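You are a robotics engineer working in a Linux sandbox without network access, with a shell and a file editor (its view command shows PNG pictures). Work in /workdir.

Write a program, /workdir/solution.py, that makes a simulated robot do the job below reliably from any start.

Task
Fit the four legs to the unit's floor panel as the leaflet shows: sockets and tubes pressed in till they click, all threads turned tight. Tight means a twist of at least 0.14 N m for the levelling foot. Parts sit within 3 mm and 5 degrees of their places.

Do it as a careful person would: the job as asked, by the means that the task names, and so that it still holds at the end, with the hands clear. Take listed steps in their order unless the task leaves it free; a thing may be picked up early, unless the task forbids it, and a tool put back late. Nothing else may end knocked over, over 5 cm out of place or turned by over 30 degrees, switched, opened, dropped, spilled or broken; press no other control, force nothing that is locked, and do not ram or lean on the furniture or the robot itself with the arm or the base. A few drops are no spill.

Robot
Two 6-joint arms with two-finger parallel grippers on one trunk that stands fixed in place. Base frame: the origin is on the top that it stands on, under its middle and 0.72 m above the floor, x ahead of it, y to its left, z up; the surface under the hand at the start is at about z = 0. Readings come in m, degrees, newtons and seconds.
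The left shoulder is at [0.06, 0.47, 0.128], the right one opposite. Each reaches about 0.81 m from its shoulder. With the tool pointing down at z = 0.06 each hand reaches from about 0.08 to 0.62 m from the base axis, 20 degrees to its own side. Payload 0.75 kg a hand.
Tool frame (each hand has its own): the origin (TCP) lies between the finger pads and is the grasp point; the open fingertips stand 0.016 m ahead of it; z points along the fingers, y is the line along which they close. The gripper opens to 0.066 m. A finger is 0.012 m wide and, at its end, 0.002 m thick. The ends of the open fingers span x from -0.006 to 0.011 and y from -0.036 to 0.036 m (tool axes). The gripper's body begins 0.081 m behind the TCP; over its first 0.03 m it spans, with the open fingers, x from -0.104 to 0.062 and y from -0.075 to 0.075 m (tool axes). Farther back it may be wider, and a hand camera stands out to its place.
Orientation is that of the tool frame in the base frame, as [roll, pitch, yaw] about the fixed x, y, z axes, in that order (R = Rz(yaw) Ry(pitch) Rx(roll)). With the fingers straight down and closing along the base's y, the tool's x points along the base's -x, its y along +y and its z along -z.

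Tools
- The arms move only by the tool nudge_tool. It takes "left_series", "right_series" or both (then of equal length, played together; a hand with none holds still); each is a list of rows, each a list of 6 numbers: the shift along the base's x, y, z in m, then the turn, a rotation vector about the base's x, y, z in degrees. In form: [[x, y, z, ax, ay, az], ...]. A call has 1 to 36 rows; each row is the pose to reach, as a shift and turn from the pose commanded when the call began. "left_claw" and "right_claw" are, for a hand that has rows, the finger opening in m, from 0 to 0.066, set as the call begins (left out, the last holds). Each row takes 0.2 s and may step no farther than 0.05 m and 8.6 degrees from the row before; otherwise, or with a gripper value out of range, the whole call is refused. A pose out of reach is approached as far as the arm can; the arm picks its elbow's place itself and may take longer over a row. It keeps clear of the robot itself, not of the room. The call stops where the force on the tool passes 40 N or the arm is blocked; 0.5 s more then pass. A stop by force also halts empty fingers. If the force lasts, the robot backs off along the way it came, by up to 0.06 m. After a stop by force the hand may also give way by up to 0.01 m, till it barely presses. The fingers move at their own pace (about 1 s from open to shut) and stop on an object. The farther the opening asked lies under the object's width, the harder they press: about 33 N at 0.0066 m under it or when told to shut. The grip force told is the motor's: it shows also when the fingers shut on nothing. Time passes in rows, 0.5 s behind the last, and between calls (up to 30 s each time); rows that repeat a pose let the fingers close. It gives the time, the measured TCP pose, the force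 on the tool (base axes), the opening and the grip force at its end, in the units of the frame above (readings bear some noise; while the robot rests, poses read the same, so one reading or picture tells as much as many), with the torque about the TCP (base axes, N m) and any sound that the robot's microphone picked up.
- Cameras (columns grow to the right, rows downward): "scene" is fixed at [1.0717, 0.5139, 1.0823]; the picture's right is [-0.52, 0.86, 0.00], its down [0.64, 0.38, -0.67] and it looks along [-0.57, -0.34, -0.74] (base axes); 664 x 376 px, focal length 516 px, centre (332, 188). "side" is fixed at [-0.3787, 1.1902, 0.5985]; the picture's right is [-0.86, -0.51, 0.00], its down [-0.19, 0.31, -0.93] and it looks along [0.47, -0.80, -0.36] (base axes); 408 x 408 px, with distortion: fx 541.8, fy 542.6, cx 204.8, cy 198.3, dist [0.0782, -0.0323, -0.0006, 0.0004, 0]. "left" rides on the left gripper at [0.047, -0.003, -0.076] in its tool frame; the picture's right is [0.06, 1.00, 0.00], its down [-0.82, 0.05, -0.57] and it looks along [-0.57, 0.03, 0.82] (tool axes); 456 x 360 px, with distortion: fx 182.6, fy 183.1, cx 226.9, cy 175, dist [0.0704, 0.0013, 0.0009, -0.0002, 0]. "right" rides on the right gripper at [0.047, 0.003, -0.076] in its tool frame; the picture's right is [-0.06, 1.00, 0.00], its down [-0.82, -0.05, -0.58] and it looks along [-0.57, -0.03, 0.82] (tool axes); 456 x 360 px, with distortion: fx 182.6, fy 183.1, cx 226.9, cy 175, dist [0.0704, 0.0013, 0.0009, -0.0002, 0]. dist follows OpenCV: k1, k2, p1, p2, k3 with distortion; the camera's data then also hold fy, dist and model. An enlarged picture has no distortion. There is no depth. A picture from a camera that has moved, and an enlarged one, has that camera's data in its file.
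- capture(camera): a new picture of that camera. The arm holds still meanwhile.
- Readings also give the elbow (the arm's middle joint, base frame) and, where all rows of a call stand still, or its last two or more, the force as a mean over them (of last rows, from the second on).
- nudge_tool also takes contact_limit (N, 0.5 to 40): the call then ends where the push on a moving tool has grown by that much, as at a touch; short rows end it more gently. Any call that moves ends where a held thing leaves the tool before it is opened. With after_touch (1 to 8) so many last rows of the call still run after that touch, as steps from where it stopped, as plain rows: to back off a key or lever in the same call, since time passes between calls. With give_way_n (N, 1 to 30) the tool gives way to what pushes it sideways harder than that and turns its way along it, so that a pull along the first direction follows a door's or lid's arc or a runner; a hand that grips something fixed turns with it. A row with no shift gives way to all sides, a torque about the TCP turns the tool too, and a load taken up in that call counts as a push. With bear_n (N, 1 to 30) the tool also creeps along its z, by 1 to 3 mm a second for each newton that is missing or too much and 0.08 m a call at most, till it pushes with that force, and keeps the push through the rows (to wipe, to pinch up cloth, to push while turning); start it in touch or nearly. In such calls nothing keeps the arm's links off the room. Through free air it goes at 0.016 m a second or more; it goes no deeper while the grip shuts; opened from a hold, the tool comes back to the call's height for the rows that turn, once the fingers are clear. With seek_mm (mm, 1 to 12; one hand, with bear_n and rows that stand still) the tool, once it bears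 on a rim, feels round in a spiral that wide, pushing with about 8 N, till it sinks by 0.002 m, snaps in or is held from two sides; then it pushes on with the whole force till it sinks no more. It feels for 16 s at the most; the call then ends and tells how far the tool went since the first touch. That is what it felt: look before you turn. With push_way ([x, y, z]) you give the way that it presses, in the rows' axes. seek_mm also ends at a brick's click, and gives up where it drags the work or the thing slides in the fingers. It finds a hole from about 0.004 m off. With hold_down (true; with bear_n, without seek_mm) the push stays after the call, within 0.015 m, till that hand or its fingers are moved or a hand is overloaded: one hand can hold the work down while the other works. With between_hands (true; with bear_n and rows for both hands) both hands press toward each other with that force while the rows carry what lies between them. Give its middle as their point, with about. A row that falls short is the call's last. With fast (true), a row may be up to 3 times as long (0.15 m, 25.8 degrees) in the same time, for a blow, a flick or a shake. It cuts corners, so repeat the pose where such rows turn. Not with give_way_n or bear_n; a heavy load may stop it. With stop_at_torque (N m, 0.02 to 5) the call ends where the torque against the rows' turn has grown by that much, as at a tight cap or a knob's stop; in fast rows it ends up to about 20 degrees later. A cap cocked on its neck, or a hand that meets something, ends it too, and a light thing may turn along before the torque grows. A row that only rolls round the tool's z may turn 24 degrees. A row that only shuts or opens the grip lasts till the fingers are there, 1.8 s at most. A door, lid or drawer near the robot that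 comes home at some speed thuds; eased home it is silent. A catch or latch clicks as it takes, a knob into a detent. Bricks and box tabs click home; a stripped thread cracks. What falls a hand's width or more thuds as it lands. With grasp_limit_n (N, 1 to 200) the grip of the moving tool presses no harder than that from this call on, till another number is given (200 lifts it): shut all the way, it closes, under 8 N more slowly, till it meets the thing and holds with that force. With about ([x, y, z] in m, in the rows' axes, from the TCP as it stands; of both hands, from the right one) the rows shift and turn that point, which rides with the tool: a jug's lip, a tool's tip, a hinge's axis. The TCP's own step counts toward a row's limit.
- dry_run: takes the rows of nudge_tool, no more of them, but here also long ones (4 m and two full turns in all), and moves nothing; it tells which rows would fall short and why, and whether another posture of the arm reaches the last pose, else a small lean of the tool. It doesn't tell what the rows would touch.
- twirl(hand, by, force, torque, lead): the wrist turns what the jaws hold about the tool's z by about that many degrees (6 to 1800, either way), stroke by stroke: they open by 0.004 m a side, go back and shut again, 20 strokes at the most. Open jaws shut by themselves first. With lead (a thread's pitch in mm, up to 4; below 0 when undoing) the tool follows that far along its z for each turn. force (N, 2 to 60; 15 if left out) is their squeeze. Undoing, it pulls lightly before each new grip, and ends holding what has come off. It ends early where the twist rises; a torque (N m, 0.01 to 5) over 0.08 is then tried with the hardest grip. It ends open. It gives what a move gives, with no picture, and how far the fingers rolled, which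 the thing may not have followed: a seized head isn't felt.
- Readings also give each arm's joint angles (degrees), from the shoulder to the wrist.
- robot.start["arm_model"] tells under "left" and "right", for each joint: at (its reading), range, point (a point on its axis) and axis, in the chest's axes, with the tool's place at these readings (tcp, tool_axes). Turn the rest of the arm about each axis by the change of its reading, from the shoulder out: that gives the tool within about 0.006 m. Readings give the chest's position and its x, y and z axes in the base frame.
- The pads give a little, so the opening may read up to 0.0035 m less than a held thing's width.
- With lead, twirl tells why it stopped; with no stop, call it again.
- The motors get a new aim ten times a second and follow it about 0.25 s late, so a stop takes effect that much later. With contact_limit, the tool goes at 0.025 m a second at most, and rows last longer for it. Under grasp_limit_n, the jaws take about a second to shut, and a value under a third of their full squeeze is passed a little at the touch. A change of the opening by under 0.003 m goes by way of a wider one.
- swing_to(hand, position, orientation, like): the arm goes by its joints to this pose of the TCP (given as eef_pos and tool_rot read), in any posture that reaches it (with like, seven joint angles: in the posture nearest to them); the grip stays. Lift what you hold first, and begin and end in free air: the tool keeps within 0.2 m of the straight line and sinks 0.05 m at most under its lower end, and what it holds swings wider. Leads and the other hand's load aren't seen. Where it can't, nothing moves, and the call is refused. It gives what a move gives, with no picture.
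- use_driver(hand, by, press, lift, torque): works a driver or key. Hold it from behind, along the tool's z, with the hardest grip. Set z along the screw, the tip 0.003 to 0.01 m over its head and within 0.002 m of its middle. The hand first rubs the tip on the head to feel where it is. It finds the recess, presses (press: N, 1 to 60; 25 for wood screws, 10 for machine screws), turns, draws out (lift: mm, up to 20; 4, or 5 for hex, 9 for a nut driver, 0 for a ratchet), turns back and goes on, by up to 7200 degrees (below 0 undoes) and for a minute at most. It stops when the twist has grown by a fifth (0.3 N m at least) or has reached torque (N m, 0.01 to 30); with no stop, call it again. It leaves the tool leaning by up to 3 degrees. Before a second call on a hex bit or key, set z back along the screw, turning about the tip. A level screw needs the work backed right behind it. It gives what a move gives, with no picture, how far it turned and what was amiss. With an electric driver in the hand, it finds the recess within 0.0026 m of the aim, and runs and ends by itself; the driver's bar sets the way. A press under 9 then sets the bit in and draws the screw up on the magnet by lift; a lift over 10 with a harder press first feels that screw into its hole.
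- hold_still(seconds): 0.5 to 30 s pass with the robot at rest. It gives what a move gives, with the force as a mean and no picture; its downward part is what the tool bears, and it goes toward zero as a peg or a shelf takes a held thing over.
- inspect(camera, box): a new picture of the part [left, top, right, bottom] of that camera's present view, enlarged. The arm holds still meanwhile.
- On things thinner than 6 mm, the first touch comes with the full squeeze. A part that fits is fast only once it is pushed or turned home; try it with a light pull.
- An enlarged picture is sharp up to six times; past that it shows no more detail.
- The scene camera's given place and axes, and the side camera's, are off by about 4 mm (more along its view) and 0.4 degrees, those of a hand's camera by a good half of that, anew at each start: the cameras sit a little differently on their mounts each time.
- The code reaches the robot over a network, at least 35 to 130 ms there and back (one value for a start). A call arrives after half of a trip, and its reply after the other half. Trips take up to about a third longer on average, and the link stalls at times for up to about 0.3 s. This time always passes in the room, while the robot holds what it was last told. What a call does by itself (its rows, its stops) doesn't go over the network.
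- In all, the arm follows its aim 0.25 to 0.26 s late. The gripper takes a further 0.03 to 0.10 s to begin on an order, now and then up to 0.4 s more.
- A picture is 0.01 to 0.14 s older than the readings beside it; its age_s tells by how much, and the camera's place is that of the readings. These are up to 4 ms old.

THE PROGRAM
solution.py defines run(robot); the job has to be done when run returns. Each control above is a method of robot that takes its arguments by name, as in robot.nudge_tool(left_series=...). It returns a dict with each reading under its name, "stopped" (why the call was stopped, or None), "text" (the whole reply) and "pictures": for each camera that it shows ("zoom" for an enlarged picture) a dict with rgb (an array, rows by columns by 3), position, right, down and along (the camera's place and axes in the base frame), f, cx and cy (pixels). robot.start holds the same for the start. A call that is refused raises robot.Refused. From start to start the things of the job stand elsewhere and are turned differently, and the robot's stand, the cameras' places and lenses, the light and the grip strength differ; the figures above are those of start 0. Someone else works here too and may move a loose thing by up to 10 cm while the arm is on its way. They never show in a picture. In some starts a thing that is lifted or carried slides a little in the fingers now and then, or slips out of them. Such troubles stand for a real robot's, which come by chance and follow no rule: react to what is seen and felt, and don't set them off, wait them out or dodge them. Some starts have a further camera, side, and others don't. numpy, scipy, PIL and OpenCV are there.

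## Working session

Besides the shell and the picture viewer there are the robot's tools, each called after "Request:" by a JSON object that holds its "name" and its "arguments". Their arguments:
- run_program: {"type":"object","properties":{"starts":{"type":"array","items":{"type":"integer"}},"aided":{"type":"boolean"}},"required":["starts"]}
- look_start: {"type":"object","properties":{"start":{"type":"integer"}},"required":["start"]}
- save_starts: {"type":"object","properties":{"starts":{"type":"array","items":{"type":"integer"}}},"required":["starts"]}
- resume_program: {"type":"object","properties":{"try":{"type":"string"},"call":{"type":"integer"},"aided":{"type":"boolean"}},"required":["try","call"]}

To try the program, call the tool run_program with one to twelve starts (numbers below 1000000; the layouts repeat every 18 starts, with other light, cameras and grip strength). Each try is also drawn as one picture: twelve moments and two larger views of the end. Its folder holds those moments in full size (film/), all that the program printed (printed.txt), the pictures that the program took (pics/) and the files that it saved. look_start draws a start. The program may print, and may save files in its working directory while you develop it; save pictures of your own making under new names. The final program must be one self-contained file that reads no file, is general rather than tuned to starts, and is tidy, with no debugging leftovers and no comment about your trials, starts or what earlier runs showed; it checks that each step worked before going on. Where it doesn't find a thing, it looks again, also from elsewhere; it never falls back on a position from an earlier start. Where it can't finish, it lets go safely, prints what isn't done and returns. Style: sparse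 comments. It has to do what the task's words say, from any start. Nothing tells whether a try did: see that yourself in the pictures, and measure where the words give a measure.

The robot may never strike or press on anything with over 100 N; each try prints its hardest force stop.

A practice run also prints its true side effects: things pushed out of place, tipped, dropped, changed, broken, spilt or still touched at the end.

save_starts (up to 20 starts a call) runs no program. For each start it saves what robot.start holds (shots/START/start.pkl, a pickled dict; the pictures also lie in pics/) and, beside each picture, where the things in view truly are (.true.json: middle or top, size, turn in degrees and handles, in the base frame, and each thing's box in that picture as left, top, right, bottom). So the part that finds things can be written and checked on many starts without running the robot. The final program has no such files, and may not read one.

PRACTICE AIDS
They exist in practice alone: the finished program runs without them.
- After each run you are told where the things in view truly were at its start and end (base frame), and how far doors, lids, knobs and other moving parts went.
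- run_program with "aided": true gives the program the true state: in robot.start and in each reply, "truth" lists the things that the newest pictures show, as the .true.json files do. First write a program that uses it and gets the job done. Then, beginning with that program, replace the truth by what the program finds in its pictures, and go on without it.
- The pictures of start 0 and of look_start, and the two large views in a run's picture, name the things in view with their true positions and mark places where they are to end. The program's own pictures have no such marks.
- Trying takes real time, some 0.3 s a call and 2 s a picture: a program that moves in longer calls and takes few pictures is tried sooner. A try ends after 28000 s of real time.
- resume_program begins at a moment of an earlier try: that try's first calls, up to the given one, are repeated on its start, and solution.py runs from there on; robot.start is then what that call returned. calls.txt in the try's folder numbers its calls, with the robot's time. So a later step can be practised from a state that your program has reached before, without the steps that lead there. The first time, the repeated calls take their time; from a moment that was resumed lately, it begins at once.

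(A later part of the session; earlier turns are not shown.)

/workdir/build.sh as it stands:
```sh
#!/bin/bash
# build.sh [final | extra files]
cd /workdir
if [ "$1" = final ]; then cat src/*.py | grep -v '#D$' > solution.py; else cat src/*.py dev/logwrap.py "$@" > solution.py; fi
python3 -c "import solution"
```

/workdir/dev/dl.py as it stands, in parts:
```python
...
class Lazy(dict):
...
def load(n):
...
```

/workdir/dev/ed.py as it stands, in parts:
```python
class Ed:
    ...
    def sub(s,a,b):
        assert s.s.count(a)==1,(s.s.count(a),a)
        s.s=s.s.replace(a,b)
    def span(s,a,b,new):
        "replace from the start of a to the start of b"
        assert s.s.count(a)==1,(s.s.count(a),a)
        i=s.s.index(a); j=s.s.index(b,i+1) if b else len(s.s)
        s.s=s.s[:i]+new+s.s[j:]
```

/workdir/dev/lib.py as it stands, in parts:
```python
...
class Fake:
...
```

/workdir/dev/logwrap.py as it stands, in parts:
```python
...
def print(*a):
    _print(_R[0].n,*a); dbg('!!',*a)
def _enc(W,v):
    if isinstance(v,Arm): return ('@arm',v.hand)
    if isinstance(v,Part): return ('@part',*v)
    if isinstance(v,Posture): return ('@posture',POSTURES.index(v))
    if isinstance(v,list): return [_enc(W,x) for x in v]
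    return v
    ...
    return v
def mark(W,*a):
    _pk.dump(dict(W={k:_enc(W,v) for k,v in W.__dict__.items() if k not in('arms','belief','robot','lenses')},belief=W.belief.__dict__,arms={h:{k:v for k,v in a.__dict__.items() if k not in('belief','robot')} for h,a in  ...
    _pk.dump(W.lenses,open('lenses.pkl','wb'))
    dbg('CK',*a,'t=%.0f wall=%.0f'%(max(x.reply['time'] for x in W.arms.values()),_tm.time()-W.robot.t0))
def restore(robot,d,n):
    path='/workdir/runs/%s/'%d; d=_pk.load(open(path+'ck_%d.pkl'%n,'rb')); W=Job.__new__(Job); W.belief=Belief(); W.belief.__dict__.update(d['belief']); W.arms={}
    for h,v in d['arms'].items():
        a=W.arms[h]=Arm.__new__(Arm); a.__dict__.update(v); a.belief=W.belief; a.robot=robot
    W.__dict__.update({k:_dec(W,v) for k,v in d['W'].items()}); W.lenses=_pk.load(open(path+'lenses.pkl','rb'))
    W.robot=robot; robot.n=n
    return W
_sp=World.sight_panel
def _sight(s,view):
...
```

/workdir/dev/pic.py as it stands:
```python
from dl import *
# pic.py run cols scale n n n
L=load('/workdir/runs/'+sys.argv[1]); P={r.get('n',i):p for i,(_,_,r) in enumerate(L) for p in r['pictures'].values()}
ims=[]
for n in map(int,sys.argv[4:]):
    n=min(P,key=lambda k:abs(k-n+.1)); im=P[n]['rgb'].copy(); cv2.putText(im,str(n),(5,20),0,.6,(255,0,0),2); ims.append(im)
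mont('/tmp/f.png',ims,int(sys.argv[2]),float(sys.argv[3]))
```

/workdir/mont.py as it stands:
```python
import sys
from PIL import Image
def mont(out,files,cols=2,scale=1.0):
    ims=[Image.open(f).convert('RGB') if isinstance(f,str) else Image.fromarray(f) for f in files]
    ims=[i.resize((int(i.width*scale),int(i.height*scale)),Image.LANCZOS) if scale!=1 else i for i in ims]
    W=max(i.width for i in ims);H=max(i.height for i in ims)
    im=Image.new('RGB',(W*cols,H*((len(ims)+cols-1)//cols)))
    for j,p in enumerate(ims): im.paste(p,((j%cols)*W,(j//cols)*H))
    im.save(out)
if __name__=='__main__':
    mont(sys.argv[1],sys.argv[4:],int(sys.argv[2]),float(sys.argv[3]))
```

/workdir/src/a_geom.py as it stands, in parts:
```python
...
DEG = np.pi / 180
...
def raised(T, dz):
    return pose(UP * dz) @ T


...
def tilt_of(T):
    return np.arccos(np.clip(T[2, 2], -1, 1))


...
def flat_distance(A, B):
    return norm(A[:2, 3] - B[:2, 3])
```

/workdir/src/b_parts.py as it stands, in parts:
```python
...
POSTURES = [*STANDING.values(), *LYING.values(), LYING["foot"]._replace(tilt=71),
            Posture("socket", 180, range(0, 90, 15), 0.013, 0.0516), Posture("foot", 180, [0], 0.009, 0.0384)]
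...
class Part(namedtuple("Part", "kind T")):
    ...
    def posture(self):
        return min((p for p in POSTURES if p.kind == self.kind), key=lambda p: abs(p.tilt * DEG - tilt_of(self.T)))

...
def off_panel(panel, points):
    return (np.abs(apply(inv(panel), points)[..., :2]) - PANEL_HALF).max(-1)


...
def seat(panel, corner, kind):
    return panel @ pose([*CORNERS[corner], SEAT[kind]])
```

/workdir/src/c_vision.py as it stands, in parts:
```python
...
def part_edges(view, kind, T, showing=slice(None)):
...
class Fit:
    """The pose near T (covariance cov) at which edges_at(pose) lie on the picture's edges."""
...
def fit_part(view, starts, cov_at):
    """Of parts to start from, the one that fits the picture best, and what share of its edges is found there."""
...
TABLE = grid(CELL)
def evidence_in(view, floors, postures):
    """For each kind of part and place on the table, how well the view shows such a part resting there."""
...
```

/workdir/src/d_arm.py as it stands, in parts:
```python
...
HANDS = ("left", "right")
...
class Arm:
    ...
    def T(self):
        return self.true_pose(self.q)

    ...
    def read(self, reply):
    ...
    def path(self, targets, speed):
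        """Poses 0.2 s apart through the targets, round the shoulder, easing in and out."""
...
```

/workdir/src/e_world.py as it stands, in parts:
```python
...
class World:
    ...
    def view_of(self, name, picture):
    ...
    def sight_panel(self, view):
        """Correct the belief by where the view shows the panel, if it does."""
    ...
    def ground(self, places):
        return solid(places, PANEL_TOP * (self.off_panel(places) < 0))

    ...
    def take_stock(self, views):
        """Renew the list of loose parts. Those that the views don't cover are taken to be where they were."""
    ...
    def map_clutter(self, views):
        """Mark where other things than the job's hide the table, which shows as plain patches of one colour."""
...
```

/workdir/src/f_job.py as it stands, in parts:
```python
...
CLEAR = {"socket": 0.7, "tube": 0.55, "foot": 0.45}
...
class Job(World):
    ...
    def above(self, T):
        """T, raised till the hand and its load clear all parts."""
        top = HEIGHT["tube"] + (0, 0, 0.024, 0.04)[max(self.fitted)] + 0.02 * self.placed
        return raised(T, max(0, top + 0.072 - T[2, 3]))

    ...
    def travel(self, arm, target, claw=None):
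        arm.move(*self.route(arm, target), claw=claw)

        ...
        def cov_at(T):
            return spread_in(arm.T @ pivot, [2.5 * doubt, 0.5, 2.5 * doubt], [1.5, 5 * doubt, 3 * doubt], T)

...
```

```bash
cd /workdir/runs/019_start4; grep -v -e 'panel?' -e settle -e stroke -e ' press ' -e ' lower ' -e ' near ' dbg.txt | awk '$1>1308' | cut -c1-260 | head -50; cd ../../dev; python3 pic.py 019_start4 3 1 674 691 748 1231 1133 1021; cat lib.py dl.py; cat ed.py
```

```text
1313 CK foot [ 0.18 -0.04] left 3 left t=2624 wall=4043
1314    option cost 0.02 of 0.02 0 polar [-76.89   0.53   0.03  15.     0.     0.  ]
1318    table fit foot [-1.94  0.39  1.07] tilt 0 0.58
1320    gripped 0.0529 [0.74 0.54 1.91] 33.3
1321    option cost 0.00 of 0.00 32 polar [-48.22   0.46   0.13   0.2    0.02  -0.05]
1323    held fit [ 2.27 -0.21 36.86] [ 0.31 -0.21  0.95  0.53  0.31  0.21] 0.81 0.0529
1331    on leg True [-0.19 -0.88 11.97  0.12 -0.03  0.1 ] 254 0.77
1339    on leg True [-0.24 -0.47  9.43 -0.04 -0.21  0.2 ] 253 0.81
1348    on leg True [-0.17 -0.33  7.1  -0.13 -0.19 -0.01] 251 0.79
1356    on leg True [-0.01 -0.52  4.4  -0.12 -0.02  0.11] 255 0.80
1365    on leg True [-0.01 -0.48  1.98 -0.02  0.03  0.09] 250 0.80
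1374    on leg True [ 0.21  0.18  0.11 -0.09 -0.45  0.11] 220 0.60
1392    on leg True [-0.09  0.13  0.52 -0.13  0.03  0.07] 222 0.64
1398 END wall=4309
warning: pictures 272 273
import glob
from dl import *
exec(''.join(open(f).read() for f in sorted(glob.glob('/workdir/src/*.py'))))
class Fake:
    Refused=RuntimeError
    def __init__(s,start): s.start=start
def draw(view,fit=None,k=2,edges=None,gamma=.75):
    im=cv2.resize((255*(view.rgb/255)**gamma).astype('u1'),None,fx=k,fy=k,interpolation=cv2.INTER_CUBIC)
    cs,_=cv2.findContours(cv2.resize(view.covered,None,fx=k,fy=k),cv2.RETR_LIST,cv2.CHAIN_APPROX_NONE); cv2.drawContours(im,cs,-1,(255,0,255),1)
    def dots(uv,m):
        for a,o in zip(uv,m):
            if np.isfinite(a).all() and abs(a).max()<3000: cv2.circle(im,tuple(int(v) for v in a*k),1,(0,255,0) if o else (255,0,0),-1)
    if fit is not None and hasattr(fit,'uv'): dots(fit.uv,fit.matched)
    if edges is not None: dots(view.project(edges[:,:3]),np.ones(len(edges)))
    return im
_init=Fit.__init__
def _fi(s,view,*a,**k):
    _init(s,view,*a,**k)
    if hasattr(s,'edges'): s.uv=view.project(s.edges[:,:3])
Fit.__init__=_fi
U=np.array([1e3]*3+[180/np.pi]*3)
class Replay:
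    Refused=RuntimeError
    def __init__(s,L): s.L=L; s.start=L[0][2]; s.n=0
    def __getattr__(s,name):
        def g(**kw):
            s.n+=1; nm,k,r=s.L[s.n]
            assert nm==name,(s.n,nm,name)
            if 'refused' in r: raise RuntimeError(r['refused'])
            return r
        return g
def views_of(d,upto=10**9):
    L=load(d); W=World(Fake(L[0][2])); V=[W.view_of(c,p) for c,p in L[0][2]['pictures'].items()]; W.spot_panel(V); V=[]
    for n,(name,kw,r) in enumerate(L[1:upto],1):
        if name in('nudge_tool','swing_to') and 'refused' not in r:
            for h in HANDS:
                if h+'_series' in kw or kw.get('hand')==h: W.arms[h].read(r)
        if name=='capture':
            v=W.view_of(kw['camera'],r['pictures'][kw['camera']]); v.good=W.sight_panel(v).good; v.n=n; V.append(v)
    return W,V,L
dbg=print
import pickle, glob, json, os, numpy as np, cv2, sys
from PIL import Image
from scipy.spatial.transform import Rotation as Rot
sys.path.insert(0,'/workdir')
from mont import mont
np.set_printoptions(precision=3,suppress=True,linewidth=170)
class Lazy(dict):
    def __missing__(s,k):
        if k=='rgb': return np.array(Image.open(s['file']).convert('RGB'))
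        raise KeyError(k)
def rundir(n):
    return sorted(glob.glob('/workdir/runs/%03d_*'%n))[0] if isinstance(n,int) else n
def load(n):
    d=rundir(n)
    L=pickle.load(open(d+'/log.pkl','rb'))
    fs=sorted([f for f in glob.glob(d+'/pics/*.png') if not os.path.basename(f).startswith('000_')],key=lambda f:int(os.path.basename(f).split('_')[0]))
    need=sum(len(r['pictures']) for _,_,r in L[1:])
    if need!=len(fs): print('warning: pictures',need,len(fs))
    fs=fs[max(0,len(fs)-need):]
    i=0
    for j,(name,kw,r) in enumerate(L):
        for c in r['pictures']:
            p=r['pictures'][c]=Lazy(r['pictures'][c])
            if j==0: p['file']=d+'/pics/000_%s.png'%c
            elif i<len(fs): p['file']=fs[i]; i+=1
    return L
def proj(p,X):
    d=np.asarray(X)-p['position']
    z=d@p['along']; x=(d@p['right'])/z; y=(d@p['down'])/z
    if 'dist' in p:
        k1,k2,p1,p2,k3=p['dist']; r2=x*x+y*y; s=1+k1*r2+k2*r2*r2
        x,y=x*s+2*p1*x*y+p2*(r2+2*x*x),y*s+p1*(r2+2*y*y)+2*p2*x*y
    return np.stack([p['cx']+p['f']*x,p['cy']+p.get('fy',p['f'])*y],-1)
def truth(i):
    T={}
    for f in sorted(glob.glob(f'/workdir/shots/{i}/pics/*.true.json')):
        for t in json.load(open(f))['things']: T[(t['name'],tuple(t['centre']))]=t
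    return list(T.values())
def shot(i): return pickle.load(open(f'/workdir/shots/{i}/start.pkl','rb'))
class Ed:
    def __init__(s,name): s.p='/workdir/src/'+name+'.py'; s.s=open(s.p).read()
    def __enter__(s): return s
    def __exit__(s,t,*a):
        if t is None: open(s.p,'w').write(s.s)
    def sub(s,a,b):
        assert s.s.count(a)==1,(s.s.count(a),a)
        s.s=s.s.replace(a,b)
    def span(s,a,b,new):
        "replace from the start of a to the start of b"
        assert s.s.count(a)==1,(s.s.count(a),a)
        i=s.s.index(a); j=s.s.index(b,i+1) if b else len(s.s)
        s.s=s.s[:i]+new+s.s[j:]
```

View /tmp/f.png

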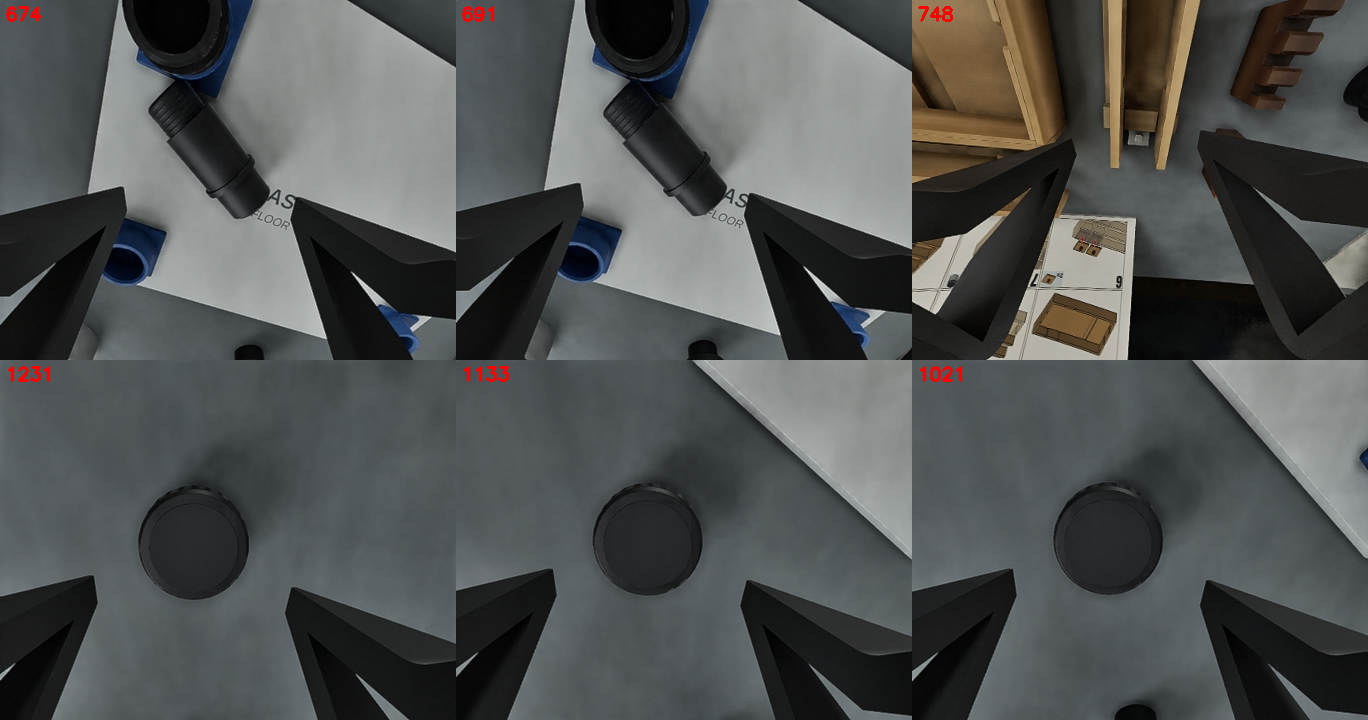

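```bash
cd /workdir/dev; cat > rp.py <<'EOF'
from lib import *
src=open('logwrap.py').read()
exec(src[src.index('def _enc'):src.index('def mark')]); _pk=pickle
exec(src[src.index('def restore'):src.index('_sp=World')])
def load2(d):
    d='/workdir/runs/'+d
    L=pickle.load(open(d+'/log.pkl','rb'))
    fs=sorted([f for f in glob.glob(d+'/pics/*.png') if not os.path.basename(f).startswith('000_')],key=lambda f:int(os.path.basename(f).split('_')[0]))
    meta=[json.load(open(f[:-4]+'.json')) for f in fs]
    i=0
    for name,kw,r in L[1:]:
        for c in r['pictures']:
            p=r['pictures'][c]=Lazy(r['pictures'][c])
            for j in range(i,len(fs)):
                if np.allclose(meta[j]['position'],p['position'],atol=2e-4) and abs(meta[j]['f']-p['f'])<.5: p['file']=fs[j]; i=j+1; break
    return L
def replay(d,ck,lo,hi,L=None):
    "views of calls lo..hi with the belief of checkpoint ck"
    L=L or load2(d); W=restore(Fake(None),d,ck); V=[]
    for a in W.arms.values(): a.load=None
    for name,kw,r in L[1:]:
        if 'refused' in r or not lo-8<=r['n']<=hi: continue
        if name in('nudge_tool','swing_to'):
            for h in HANDS:
                if h+'_series' in kw or kw.get('hand')==h: W.arms[h].read(r)
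        if name in('capture','inspect') and r['n']>=lo:
            v=W.view_of(kw['camera'],list(r['pictures'].values())[0]); v.n=r['n']; V.append(v)
            if name=='capture': v.good=W.sight_panel(v).good
    return W,V,L
EOF
cat > t1.py <<'EOF'
from rp import *
import time
W,V,L=replay('019_start4',668,612,668)
print(len(V),[v.n for v in V])
V=[v for v in V if v.T[2,3]>0.33]; print(len(V))
t=time.time()
E=np.array([evidence_in(v,W.ground(TABLE)[...,2],POSTURES) for v in V]); print(time.time()-t)
for k,p in [(2,(.248,.02)),(2,(.136,.6)),(1,(.372,-.332)),(1,(.144,.276)),(1,(.364,.588))]:
    m=np.abs(TABLE-complex(*p))<.012; S=E.sum(0)[k]*m; i,j=np.unravel_index(S.argmax(),S.shape)
    print(k,p,'sum %.2f'%S[i,j],'clutter %.2f'%W.clutter[i,j],E[:,k,i,j][E[:,k,i,j]!=0].round(2))
EOF
ls ../runs/019_start4/pics | head -4; cat ../runs/019_start4/pics/$(ls ../runs/019_start4/pics | grep json | head -1); python3 t1.py
```

```text
1004_left.json
1004_left.png
1007_left.json
1007_left.png
{"position": [0.0937, 0.3729, 0.2347], "right": [0.866, 0.4968, -0.0582], "down": [0.4353, -0.691, 0.5771], "along": [0.2464, -0.5251, -0.8146], "f": 182.6, "cx": 226.9, "cy": 175.0, "fy": 183.1, "dist": [0.0704, 0.0013, 0.0009, -0.0002, 0], "model": "radial", "age_s": 0.105}27 [615, 617, 619, 621, 623, 625, 627, 629, 631, 633, 635, 637, 639, 641, 644, 646, 648, 650, 652, 654, 656, 658, 660, 662, 664, 666, 668]
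20
141.81236815452576
2 (0.248, 0.02) sum 2.67 clutter 0.00 [0.39 0.06 0.39 0.52 0.21 0.53 0.56]
2 (0.136, 0.6) sum 1.00 clutter 0.00 [0.52 0.47]
1 (0.372, -0.332) sum 0.90 clutter 0.00 [ 0.28  0.27  0.19  0.   -0.07 -0.05  0.28]
1 (0.144, 0.276) sum 0.73 clutter 0.00 [0.11 0.25 0.37]
1 (0.364, 0.588) sum 0.73 clutter 1.00 [0.07 0.39 0.08 0.18]
```

```bash
cd /workdir/dev; cp -r ../src src_v3; cat > p1.py <<'EOF'
from ed import Ed
with Ed('b_parts') as e:
    e.span('# How a part can rest','PANEL_HALF','''# How a part can rest: its tilt, the yaws at which it looks different, where along it to grip, its width there,
# and the share of its edges that a picture has to show
Posture = namedtuple("Posture", "kind tilt yaws grip width clear", defaults=[0.78])
STANDING = {"socket": Posture("socket", 0, range(0, 90, 15), 0.035, 0.0426, 0.7),
            "tube": Posture("tube", 0, [0], 0.047, 0.0344, 0.55),
            "foot": Posture("foot", 0, [0], 0.034, 0.0546, 0.45)}
LYING = {"socket": Posture("socket", 100, range(0, 360, 20), 0.031, 0.0426),
         "tube": Posture("tube", 92, range(0, 360, 10), 0.05, 0.0344),
         "foot": Posture("foot", 90, range(0, 360, 20), 0.03, 0.0546)}
POSTURES = [*STANDING.values(), *LYING.values(), LYING["foot"]._replace(tilt=71),
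            Posture("socket", 180, range(0, 90, 15), 0.013, 0.0516), Posture("foot", 180, [0], 0.009, 0.0384)]

''')
with Ed('c_vision') as e:
    e.span('def fit_part','def grid','''def fit_part(view, starts, cov_at):
    """Of parts to start from, the one that fits the picture best, and by what margin it shows clearly enough."""
    def trial(kind, start):
        fit = Fit(view, lambda T: part_edges(view, kind, T), start, cov_at(start))
        part = Part(kind, fit.T)
        return part, fit.support * (fit.found > 40) - part.posture.clear

    trials = sorted((trial(*start) for start in starts), key=lambda result: -result[1])[:4]
    return max(trials + [trial(*part) for part, margin in trials if margin < 0.2], key=lambda result: result[1])


''')
with Ed('e_world') as e:
    e.sub('self.clutter = self.leaflet = None','self.clutter, self.leaflet = 0.0, None')
    e.sub('''self.postures) for view in views)
''','''self.postures) for view in views)
        evidence *= 1 - 0.4 * self.clutter
''')
    e.sub('< 0.03] *= 0.6','< 0.03] *= 0.45')
    e.sub('return (np.clip(1 - room / 0.015, 0, 3) ** 2).sum() + 5 * under.mean()','return (np.clip(1 - room / 0.015, 0, 3) ** 2 + 10 * (room < 0.002)).sum() + 5 * under.mean()')
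with Ed('f_job') as e:
    e.span("# The share of a part's edges",'CUBE =','')
    e.sub('''        self.take_stock(views)
        self.map_clutter(views)
''','''        self.take_stock(views)
        if self.surveys == 1:
            self.map_clutter(views)
''')
    e.sub('seen, support = fit_part','seen, margin = fit_part')
    e.sub("""(tilt_of(seen.T) / DEG), '%.2f' % support)""","""(tilt_of(seen.T) / DEG), '%.2f' % margin)""")
    e.sub('return seen if support > CLEAR[seen.kind] else None','return seen if margin > 0 else None')
    e.sub('part, support = fit_part','part, margin = fit_part')
    e.sub("""* U, '%.2f' % support, arm.gap)""","""* U, '%.2f' % margin, arm.gap)""")
    e.sub('if support > CLEAR[arm.load] + 0.2:','if margin > 0.15:')
    e.sub('''        if support > CLEAR[arm.load]:
''','''        if margin > 0:
''')
    e.sub('return support > CLEAR[arm.load]','return margin > 0')
    e.sub('(fit.support < CLEAR[kind])','(fit.support < STANDING[kind].clear)')
    e.sub('''cost += (np.abs(self.off_panel(TABLE)) < 0.04) + (TABLE.real < 0.1) + cv2.dilate(self.clutter, np.ones((21, 21)))
''','''cost += cv2.dilate(self.clutter, np.ones((21, 21)), borderType=cv2.BORDER_CONSTANT, borderValue=1)
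        cost += (np.abs(self.off_panel(TABLE)) < 0.04) | (TABLE.real < 0.1)
''')
    e.sub('self.placed = arm is self.fitter and flat_distance(arm.T, self.seat()) < 0.015',
          'self.placed = arm is self.fitter and norm((arm.T @ arm.held - self.seat())[:3, 3] * [3, 3, 1]) < 0.045')
EOF
python3 p1.py; cd ..; grep -n CLEAR src/*; ./build.sh
```

```text
(no output)
```

```bash
cd /workdir/dev; cat > p1.py <<'EOF'
from ed import Ed
with Ed('f_job') as e:
    e.sub('self.travel(arm, raised(grasp, 0.05))','self.travel(arm, self.above(grasp))')
EOF
python3 p1.py; cd ..; ./build.sh
```

```text
(no output)
```

Request:
{"name": "run_program", "arguments": {"starts": [6,9,5011,1012], "aided": true}}

```text
start 6: the program ran to its end; ended at 1071 s after 560 calls; force stops 0; side effects: none; picture: runs/020_start6/film.png
truly, at the start (base frame, m): unit floor panel middle [0.249, 0.06, 0.009], turned 1.0 degrees; leg socket middle [0.457, 0.323, 0.02], turned -124.0 degrees; leg tube middle [0.279, 0.377, 0.045], turned 52.0 degrees; levelling foot middle [0.197, 0.29, 0.018], turned -52.0 degrees; leg socket middle [0.218, -0.161, 0.02], turned 81.0 degrees; leg tube middle [0.293, -0.217, 0.045], turned 99.0 degrees; levelling foot middle [0.136, -0.332, 0.018], turned 78.0 degrees; leg socket middle [0.191, 0.388, 0.02], turned 85.0 degrees; leg tube middle [0.351, 0.32, 0.045], turned -166.0 degrees; levelling foot middle [0.541, 0.432, 0.018], turned 174.0 degrees; leg socket middle [0.417, -0.359, 0.02], turned 85.0 degrees; leg tube middle [0.341, -0.15, 0.045], turned -107.0 degrees; levelling foot middle [0.448, -0.273, 0.018], turned -144.0 degrees; leaflet middle [0.557, 0.013, 0.092], turned -94.0 degrees; spoon rest middle [0.327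, -0.438, 0.025], turned 0.0 degrees; spoon rest middle [0.419, -0.438, 0.025], turned 0.0 degrees
truly, at the end (base frame, m): unit floor panel middle [0.243, 0.037, 0.009], turned -5.0 degrees; leg socket middle [0.39, 0.104, 0.028], turned 175.0 degrees; leg tube middle [0.39, 0.104, 0.069], turned 14.0 degrees; levelling foot middle [0.39, 0.104, 0.112], turned -13.0 degrees; leg socket middle [0.096, -0.029, 0.028], turned -5.0 degrees; leg tube middle [0.096, -0.029, 0.069], turned 35.0 degrees; levelling foot middle [0.375, -0.056, 0.112], turned -6.0 degrees; leg socket middle [0.111, 0.13, 0.028], turned 85.0 degrees; leg tube middle [0.111, 0.13, 0.069], turned -113.0 degrees; levelling foot middle [0.111, 0.13, 0.112], turned 52.0 degrees; leg socket middle [0.375, -0.056, 0.028], turned 175.0 degrees; leg tube middle [0.375, -0.056, 0.069], turned -7.0 degrees; levelling foot middle [0.096, -0.029, 0.112], turned -42.0 degrees; cross divider middle [0.315, -0.51, 0.027], turned 0.0 degrees; spoon rest middle [0.235, -0.438, 0.025], turned 0.0 degrees; spoon rest middle [0.327, -0.438, 0.025], turned 0.0 degrees

start 9: the program ran to its end; ended at 1141 s after 623 calls; force stops 0; side effects: none; picture: runs/020_start9/film.png
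truly, at the start (base frame, m): unit floor panel middle [0.281, 0.119, 0.009], turned -164.0 degrees; leg socket middle [0.25, 0.348, 0.02], turned 40.0 degrees; leg tube middle [0.144, 0.334, 0.045], turned -76.0 degrees; levelling foot middle [0.367, 0.353, 0.018], turned 79.0 degrees; leg socket middle [0.068, -0.191, 0.02], turned 116.0 degrees; leg tube middle [0.374, -0.161, 0.045], turned -120.0 degrees; levelling foot middle [0.249, -0.131, 0.018], turned 107.0 degrees; leg socket middle [0.233, 0.486, 0.02], turned 138.0 degrees; leg tube middle [0.152, 0.551, 0.055], turned 120.0 degrees; levelling foot middle [0.448, 0.47, 0.018], turned 152.0 degrees; leg socket middle [0.523, -0.281, 0.02], turned 83.0 degrees; leg tube middle [0.461, -0.126, 0.045], turned -48.0 degrees; levelling foot middle [0.159, -0.131, 0.018], turned -133.0 degrees; cross divider middle [0.315, -0.454, 0.027], turned 0.0 degrees; cross divider middle [0.315, -0.41, 0.027], turned 0.0 degrees; spoon rest middle [0.419, -0.338, 0.025], turned 0.0 degrees
truly, at the end (base frame, m): unit floor panel middle [0.266, 0.133, 0.009], turned -159.0 degrees; leg socket middle [0.107, 0.159, 0.028], turned 21.0 degrees; leg tube middle [0.369, 0.258, 0.069], turned -69.0 degrees; levelling foot middle [0.107, 0.159, 0.112], turned -78.0 degrees; leg socket middle [0.163, 0.009, 0.028], turned 111.0 degrees; leg tube middle [0.163, 0.009, 0.069], turned -87.0 degrees; levelling foot middle [0.425, 0.108, 0.113], turned -174.0 degrees; leg socket middle [0.369, 0.258, 0.028], turned 21.0 degrees; leg tube middle [0.107, 0.159, 0.069], turned 20.0 degrees; levelling foot middle [0.369, 0.258, 0.112], turned 66.0 degrees; leg socket middle [0.425, 0.108, 0.028], turned 21.0 degrees; leg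 tube middle [0.425, 0.108, 0.069], turned -80.0 degrees; levelling foot middle [0.163, 0.009, 0.112], turned -143.0 degrees; cross divider middle [0.315, -0.454, 0.027], turned 0.0 degrees; cross divider middle [0.315, -0.41, 0.027], turned 0.0 degrees; spoon rest middle [0.235, -0.338, 0.025], turned 0.0 degrees

start 5011: the program ran to its end; ended at 1015 s after 569 calls; force stops 0; side effects: none; picture: runs/020_start5011/film.png
truly, at the start (base frame, m): unit floor panel middle [0.254, 0.037, 0.009], turned 87.0 degrees; leg socket middle [0.386, 0.362, 0.02], turned 154.0 degrees; leg tube middle [0.456, 0.258, 0.045], turned 16.0 degrees; levelling foot middle [0.259, 0.346, 0.018], turned -138.0 degrees; leg socket middle [0.437, -0.17, 0.02], turned -10.0 degrees; leg tube middle [0.561, -0.238, 0.045], turned 93.0 degrees; levelling foot middle [0.26, -0.354, 0.018], turned 94.0 degrees; leg socket middle [0.13, 0.293, 0.02], turned 125.0 degrees; leg tube middle [0.447, 0.101, 0.045], turned -101.0 degrees; levelling foot middle [0.477, 0.381, 0.018], turned 179.0 degrees; leg socket middle [0.257, -0.254, 0.02], turned 93.0 degrees; leg tube middle [0.401, -0.305, 0.045], turned -43.0 degrees; levelling foot middle [0.143, -0.238, 0.018], turned 50.0 degrees; leaflet middle [0.601, 0.038, 0.092], turned -90.0 degrees; spoon rest middle [0.235, -0.438, 0.025], turned 0.0 degrees; spoon rest middle [0.327, -0.438, 0.025], turned 0.0 degrees
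truly, at the end (base frame, m): unit floor panel middle [0.253, 0.038, 0.009], turned 87.0 degrees; leg socket middle [0.18, 0.181, 0.028], turned 87.0 degrees; leg tube middle [0.34, 0.173, 0.069], turned -62.0 degrees; levelling foot middle [0.18, 0.181, 0.112], turned -172.0 degrees; leg socket middle [0.326, -0.106, 0.028], turned -3.0 degrees; leg tube middle [0.166, -0.098, 0.069], turned -75.0 degrees; levelling foot middle [0.326, -0.106, 0.112], turned 49.0 degrees; leg socket middle [0.34, 0.173, 0.028], turned 177.0 degrees; leg tube middle [0.18, 0.181, 0.069], turned -14.0 degrees; levelling foot middle [0.34, 0.173, 0.112], turned -169.0 degrees; leg socket middle [0.166, -0.098, 0.028], turned 87.0 degrees; leg tube middle [0.326, -0.106, 0.069], turned -17.0 degrees; levelling foot middle [0.166, -0.098, 0.112], turned 34.0 degrees; cross divider middle [0.315, -0.51, 0.027], turned 0.0 degrees; spoon rest middle [0.327, -0.438, 0.025], turned 0.0 degrees; spoon rest middle [0.235, -0.438, 0.025], turned 0.0 degrees
78 Setback: the left arm was stopped: out of reach

start 1012: the program ran to its end; ended at 1024 s after 570 calls; force stops 0; side effects: none; picture: runs/020_start1012/film.png
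truly, at the start (base frame, m): unit floor panel middle [0.244, 0.227, 0.009], turned -11.0 degrees; leg socket middle [0.209, 0.497, 0.02], turned -168.0 degrees; leg tube middle [0.28, 0.454, 0.045], turned -95.0 degrees; levelling foot middle [0.363, 0.434, 0.018], turned 177.0 degrees; leg socket middle [0.101, 0.002, 0.02], turned 21.0 degrees; leg tube middle [0.156, -0.088, 0.045], turned -156.0 degrees; levelling foot middle [0.245, 0.017, 0.018], turned -109.0 degrees; leg socket middle [0.31, 0.58, 0.02], turned 131.0 degrees; leg tube middle [0.429, 0.608, 0.045], turned 72.0 degrees; levelling foot middle [0.136, 0.599, 0.018], turned -55.0 degrees; leg socket middle [0.457, -0.003, 0.02], turned -87.0 degrees; leg tube middle [0.363, -0.045, 0.045], turned -7.0 degrees; levelling foot middle [0.342, -0.128, 0.018], turned -76.0 degrees; cross divider middle [0.315, -0.354, 0.027], turned 0.0 degrees; long divider middle [0.45, -0.61, 0.027], turned -90.0 degrees; long divider middle [0.492, -0.61, 0.027], turned -90.0 degrees
truly, at the end (base frame, m): unit floor panel middle [0.244, 0.228, 0.009], turned -11.0 degrees; leg socket middle [0.122, 0.333, 0.028], turned 79.0 degrees; leg tube middle [0.397, 0.28, 0.069], turned 177.0 degrees; levelling foot middle [0.366, 0.123, 0.112], turned 168.0 degrees; leg socket middle [0.091, 0.176, 0.028], turned -11.0 degrees; leg tube middle [0.122, 0.333, 0.069], turned -152.0 degrees; levelling foot middle [0.397, 0.28, 0.112], turned -42.0 degrees; leg socket middle [0.397, 0.28, 0.028], turned -11.0 degrees; leg tube middle [0.366, 0.123, 0.069], turned -10.0 degrees; levelling foot middle [0.122, 0.333, 0.112], turned 162.0 degrees; leg socket middle [0.366, 0.123, 0.028], turned -101.0 degrees; leg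 tube middle [0.091, 0.176, 0.069], turned -47.0 degrees; levelling foot middle [0.091, 0.176, 0.112], turned -101.0 degrees; cross divider middle [0.315, -0.354, 0.027], turned 0.0 degrees; oak drawer insert middle [0.295, -0.61, 0.028], turned -90.0 degrees; cross divider middle [0.315, -0.31, 0.027], turned 0.0 degrees
```

```bash
cd /workdir/dev; python3 endchk.py ../runs/020*; for s in 6 9 5011 1012; do echo == $s; grep -e '!!' -e drawn -e 'panel now' -e moved -e 'panel?' -e survey -e END ../runs/020_start$s/dbg.txt | cut -c1-230; done; grep -v -e settle -e stroke -e ' press ' -e ' lower ' -e ' near ' ../runs/020_start5011/dbg.txt | awk '$1>55 && $1<110' | cut -c1-200
```

```text
../runs/020_start1012
   s 96:z0/t0 | t 199:z0/t0 | foot (258, 1, 13, 0) (564, 0, 0, 0)
   s 118:z0/t0 412:z0/t1 420:z0/t0 | t 179:z0/t0 412:z0/t1 420:z0/t0 | foot (412, 1, 13, 1) (564, 0, 0, 0)
   s 137:z0/t0 | t 239:z0/t0 | foot (505, 1, 13, 0) (564, 0, 0, 0)
   s 158:z0/t0 376:z1/t1 394:z0/t0 | t 218:z0/t0 376:z1/t1 394:z0/t0 | foot (335, 1, 13, 0) (564, 0, 0, 0)
../runs/020_start5011
   s 106:z0/t0 | t 227:z0/t0 | foot (502, 1, 13, 0) (563, 1, 0, 0)
   s 125:z0/t0 | t 206:z0/t0 | foot (267, 1, 12, 0) (563, 1, 0, 0)
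   s 147:z0/t0 | t 248:z0/t0 | foot (346, 0, 12, 0) (563, 0, 0, 0)
   s 166:z0/t1 431:z0/t0 | t 185:z1/t1 431:z0/t0 | foot (423, 2, 13, 1) (563, 0, 0, 0)
../runs/020_start6
   s 81:z0/t0 | t 166:z0/t0 | foot (416, 1, 12, 0) (554, 1, 0, 0)
   s 101:z0/t0 | t 206:z0/t0 | foot (495, 2, 13, 0) (554, 2, 0, 0)
   s 124:z0/t0 | t 185:z0/t0 | foot (337, 1, 12, 0) (554, 1, 0, 0)
   s 145:z0/t0 265:z0/t1 274:z1/t1 282:z0/t1 300:z0/t0 | t 237:z0/t0 265:z1/t1 300:z0/t0 | foot (256, 2, 13, 0) (554, 1, 0, 0)
../runs/020_start9
   s 81:z0/t0 | t 212:z0/t0 | foot (288, 2, 13, 0) (617, 2, 0, 0)
   s 100:z0/t0 | t 179:z0/t0 | foot (367, 1, 12, 0) (617, 1, 0, 0)
   s 121:z0/t0 | t 232:z0/t0 | foot (449, 1, 12, 0) (617, 1, 0, 0)
   s 158:z0/t0 561:z0/t1 617:z0/t0 | t 269:z0/t0 561:z1/t1 617:z0/t0 | foot (551, 1, 13, 0) (617, 1, 1, 0)
== 6
61 survey [('t', 0.348, 0.32), ('s', 0.456, 0.324), ('f', 0.448, -0.272), ('t', 0.276, 0.38), ('s', 0.216, -0.16), ('s', 0.42, -0.356), ('t', 0.292, -0.216), ('f', 0.536, 0.436), ('t', 0.34, -0.148), ('s', 0.188, 0.388), ('f', 0.1
212    drawn [  5.19 -29.66   0.     0.     0.    -7.95] [-9.25  7.38  1.64  0.62  0.1   0.77] [1.1, 5.8, -0.5] [0.34, -0.02, 0.02]
217    panel now [-10.2    6.16   0.     0.     0.     1.1 ] [ -5.28 -22.54   0.     0.     0.    -6.76]
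560 END wall=1901
== 9
61 survey [('s', 0.524, -0.28), ('f', 0.248, -0.132), ('f', 0.16, -0.132), ('f', 0.368, 0.352), ('t', 0.464, -0.128), ('t', 0.372, -0.16), ('s', 0.252, 0.348), ('f', 0.448, 0.468), ('s', 0.068, -0.192), ('s', 0.236, 0.484), ('t', 
186    drawn [-19.94  15.     0.     0.     0.     4.01] [ 5.51 -1.09 -1.09 -0.33 -0.52  0.25] [3.6, -2.2, 0.9] [-0.24, -0.28, -0.05]
191    panel now [ 6.15 -0.44  0.    0.    0.    0.2 ] [-14.38  14.37   0.     0.     0.     4.38]
623 END wall=2000
== 5011
61 survey [('t', 0.396, -0.304), ('t', 0.456, 0.26), ('t', 0.448, 0.104), ('s', 0.436, -0.168), ('s', 0.384, 0.36), ('s', 0.256, -0.252), ('f', 0.476, 0.38), ('f', 0.14, -0.236), ('f', 0.26, 0.348), ('f', 0.256, -0.352), ('t', 0.5
72    moved [0.13 0.29 0.  ] [0.04 0.32 0.  ]
78 !! Setback: the left arm was stopped: out of reach
569 END wall=1812
== 1012
30    panel? left False 48 0.79 0.7 [-0.17 -0.67 -0.28  0.    0.06  0.  ]
61 survey [('t', 0.156, -0.084), ('t', 0.364, -0.04), ('s', 0.1, 0.004), ('f', 0.244, 0.02), ('s', 0.456, 0.004), ('t', 0.424, 0.612), ('f', 0.344, -0.12), ('s', 0.208, 0.5), ('t', 0.276, 0.46), ('f', 0.36, 0.44), ('s', 0.308, 0.5
570 END wall=1876
61 survey [('t', 0.396, -0.304), ('t', 0.456, 0.26), ('t', 0.448, 0.104), ('s', 0.436, -0.168), ('s', 0.384, 0.36), ('s', 0.256, -0.252), ('f', 0.476, 0.38), ('f', 0.14, -0.236), ('f', 0.26, 0.348), (
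61 CK socket [0.13 0.29] left 3 left t=99 wall=178
63    option cost 0.02 of 0.02 32 polar [-46.82   0.41   0.04 -24.01   0.     0.  ]
67    table fit socket [0. 0. 0.] tilt 0 -0.70
68    option cost 0.22 of 0.22 32 polar [-46.82   0.41   0.04   4.88   0.     0.  ]
72    moved [0.13 0.29 0.  ] [0.04 0.32 0.  ]
73    option cost 0.44 of 0.44 32 polar [-46.82   0.41   0.04  22.69   0.     0.  ]
77    table fit socket [ 0.24  1.26 -0.6 ] tilt 0 0.30
78 !! Setback: the left arm was stopped: out of reach
87 CK socket [0.04 0.33] left 3 left t=158 wall=246
88    option cost 1.15 of 1.15 32 polar [-46.86   0.41   0.04 -37.2    0.     0.  ]
92    table fit socket [ 0.32  1.23 -0.49] tilt 0 0.30
94    gripped 0.0407 [-0.14 -0.64 -0.03] 32.2
95    option cost 0.02 of 0.02 32 polar [-46.76   0.41   0.04  -0.45  -0.2   -0.05]
97    held fit [ 2.99 -0.02 34.76] [ 0.26 -0.02 -0.19  0.02  0.2  -0.37] 0.30 0.0407
106    on leg True [ 0.04 -0.16 -0.4   0.22  0.1   0.06] 230 1.00
106 CK socket [0.38 0.36] left 0 left t=187 wall=295
107    option cost 0.11 of 0.11 32 polar [-67.73   0.31   0.04  31.2    0.     0.  ]
```

```bash
cd /workdir/dev; cat > t2.py <<'EOF'
from dl import *
L=pickle.load(open('/workdir/runs/%s/log.pkl'%sys.argv[1],'rb'))
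for n in map(int,sys.argv[2:]):
    for name,kw,r in L:
        if r.get('n')==n:
            print(n,name,{k:(np.array(v)[-1].round(3),len(v)) if 'series' in k else v for k,v in kw.items()})
            print('\n'.join(l for l in r['text'].split('\n') if not l.startswith(('chest','truth')) and (not l.startswith(('left_','right_')) or any(l.startswith(k[:4]) for k in kw)))[:1200])
EOF
python3 t2.py 020_start5011 73 78
```

```text
73 dry_run {'left_series': (array([ 0.209, -0.136, -0.272,  1.231, -1.837, 45.227]), 33)}
every row is in reach
78 nudge_tool {'left_series': (array([-0.001, -0.001, -0.036, -0.041,  0.001, -0.032]), 7)}
time: 145.8
left_eef_pos: [0.0478, 0.3253, 0.039]
left_tool_rot: [179.8, -1.0, 69.5]
left_wrist_force: [1.4, 0.1, 2.9]
left_ft_torque: [0.14, 0.08, -0.04]
left_finger_gap: 0.0659
left_finger_force: 0.0
left_joint angles: [95.4, -28.4, 0.0, 155.7, -0.5, 53.7, -14.9]
left_elbow: [0.0679, 0.5601, 0.4199]
left hand out of reach, approached as far as the arm can: row 4 (row 4: the arm would meet the robot's body; short by 0.003 m and 0.0 degrees)
left joints allow a turn about the tool's z of: [0.0, -40.0]
```

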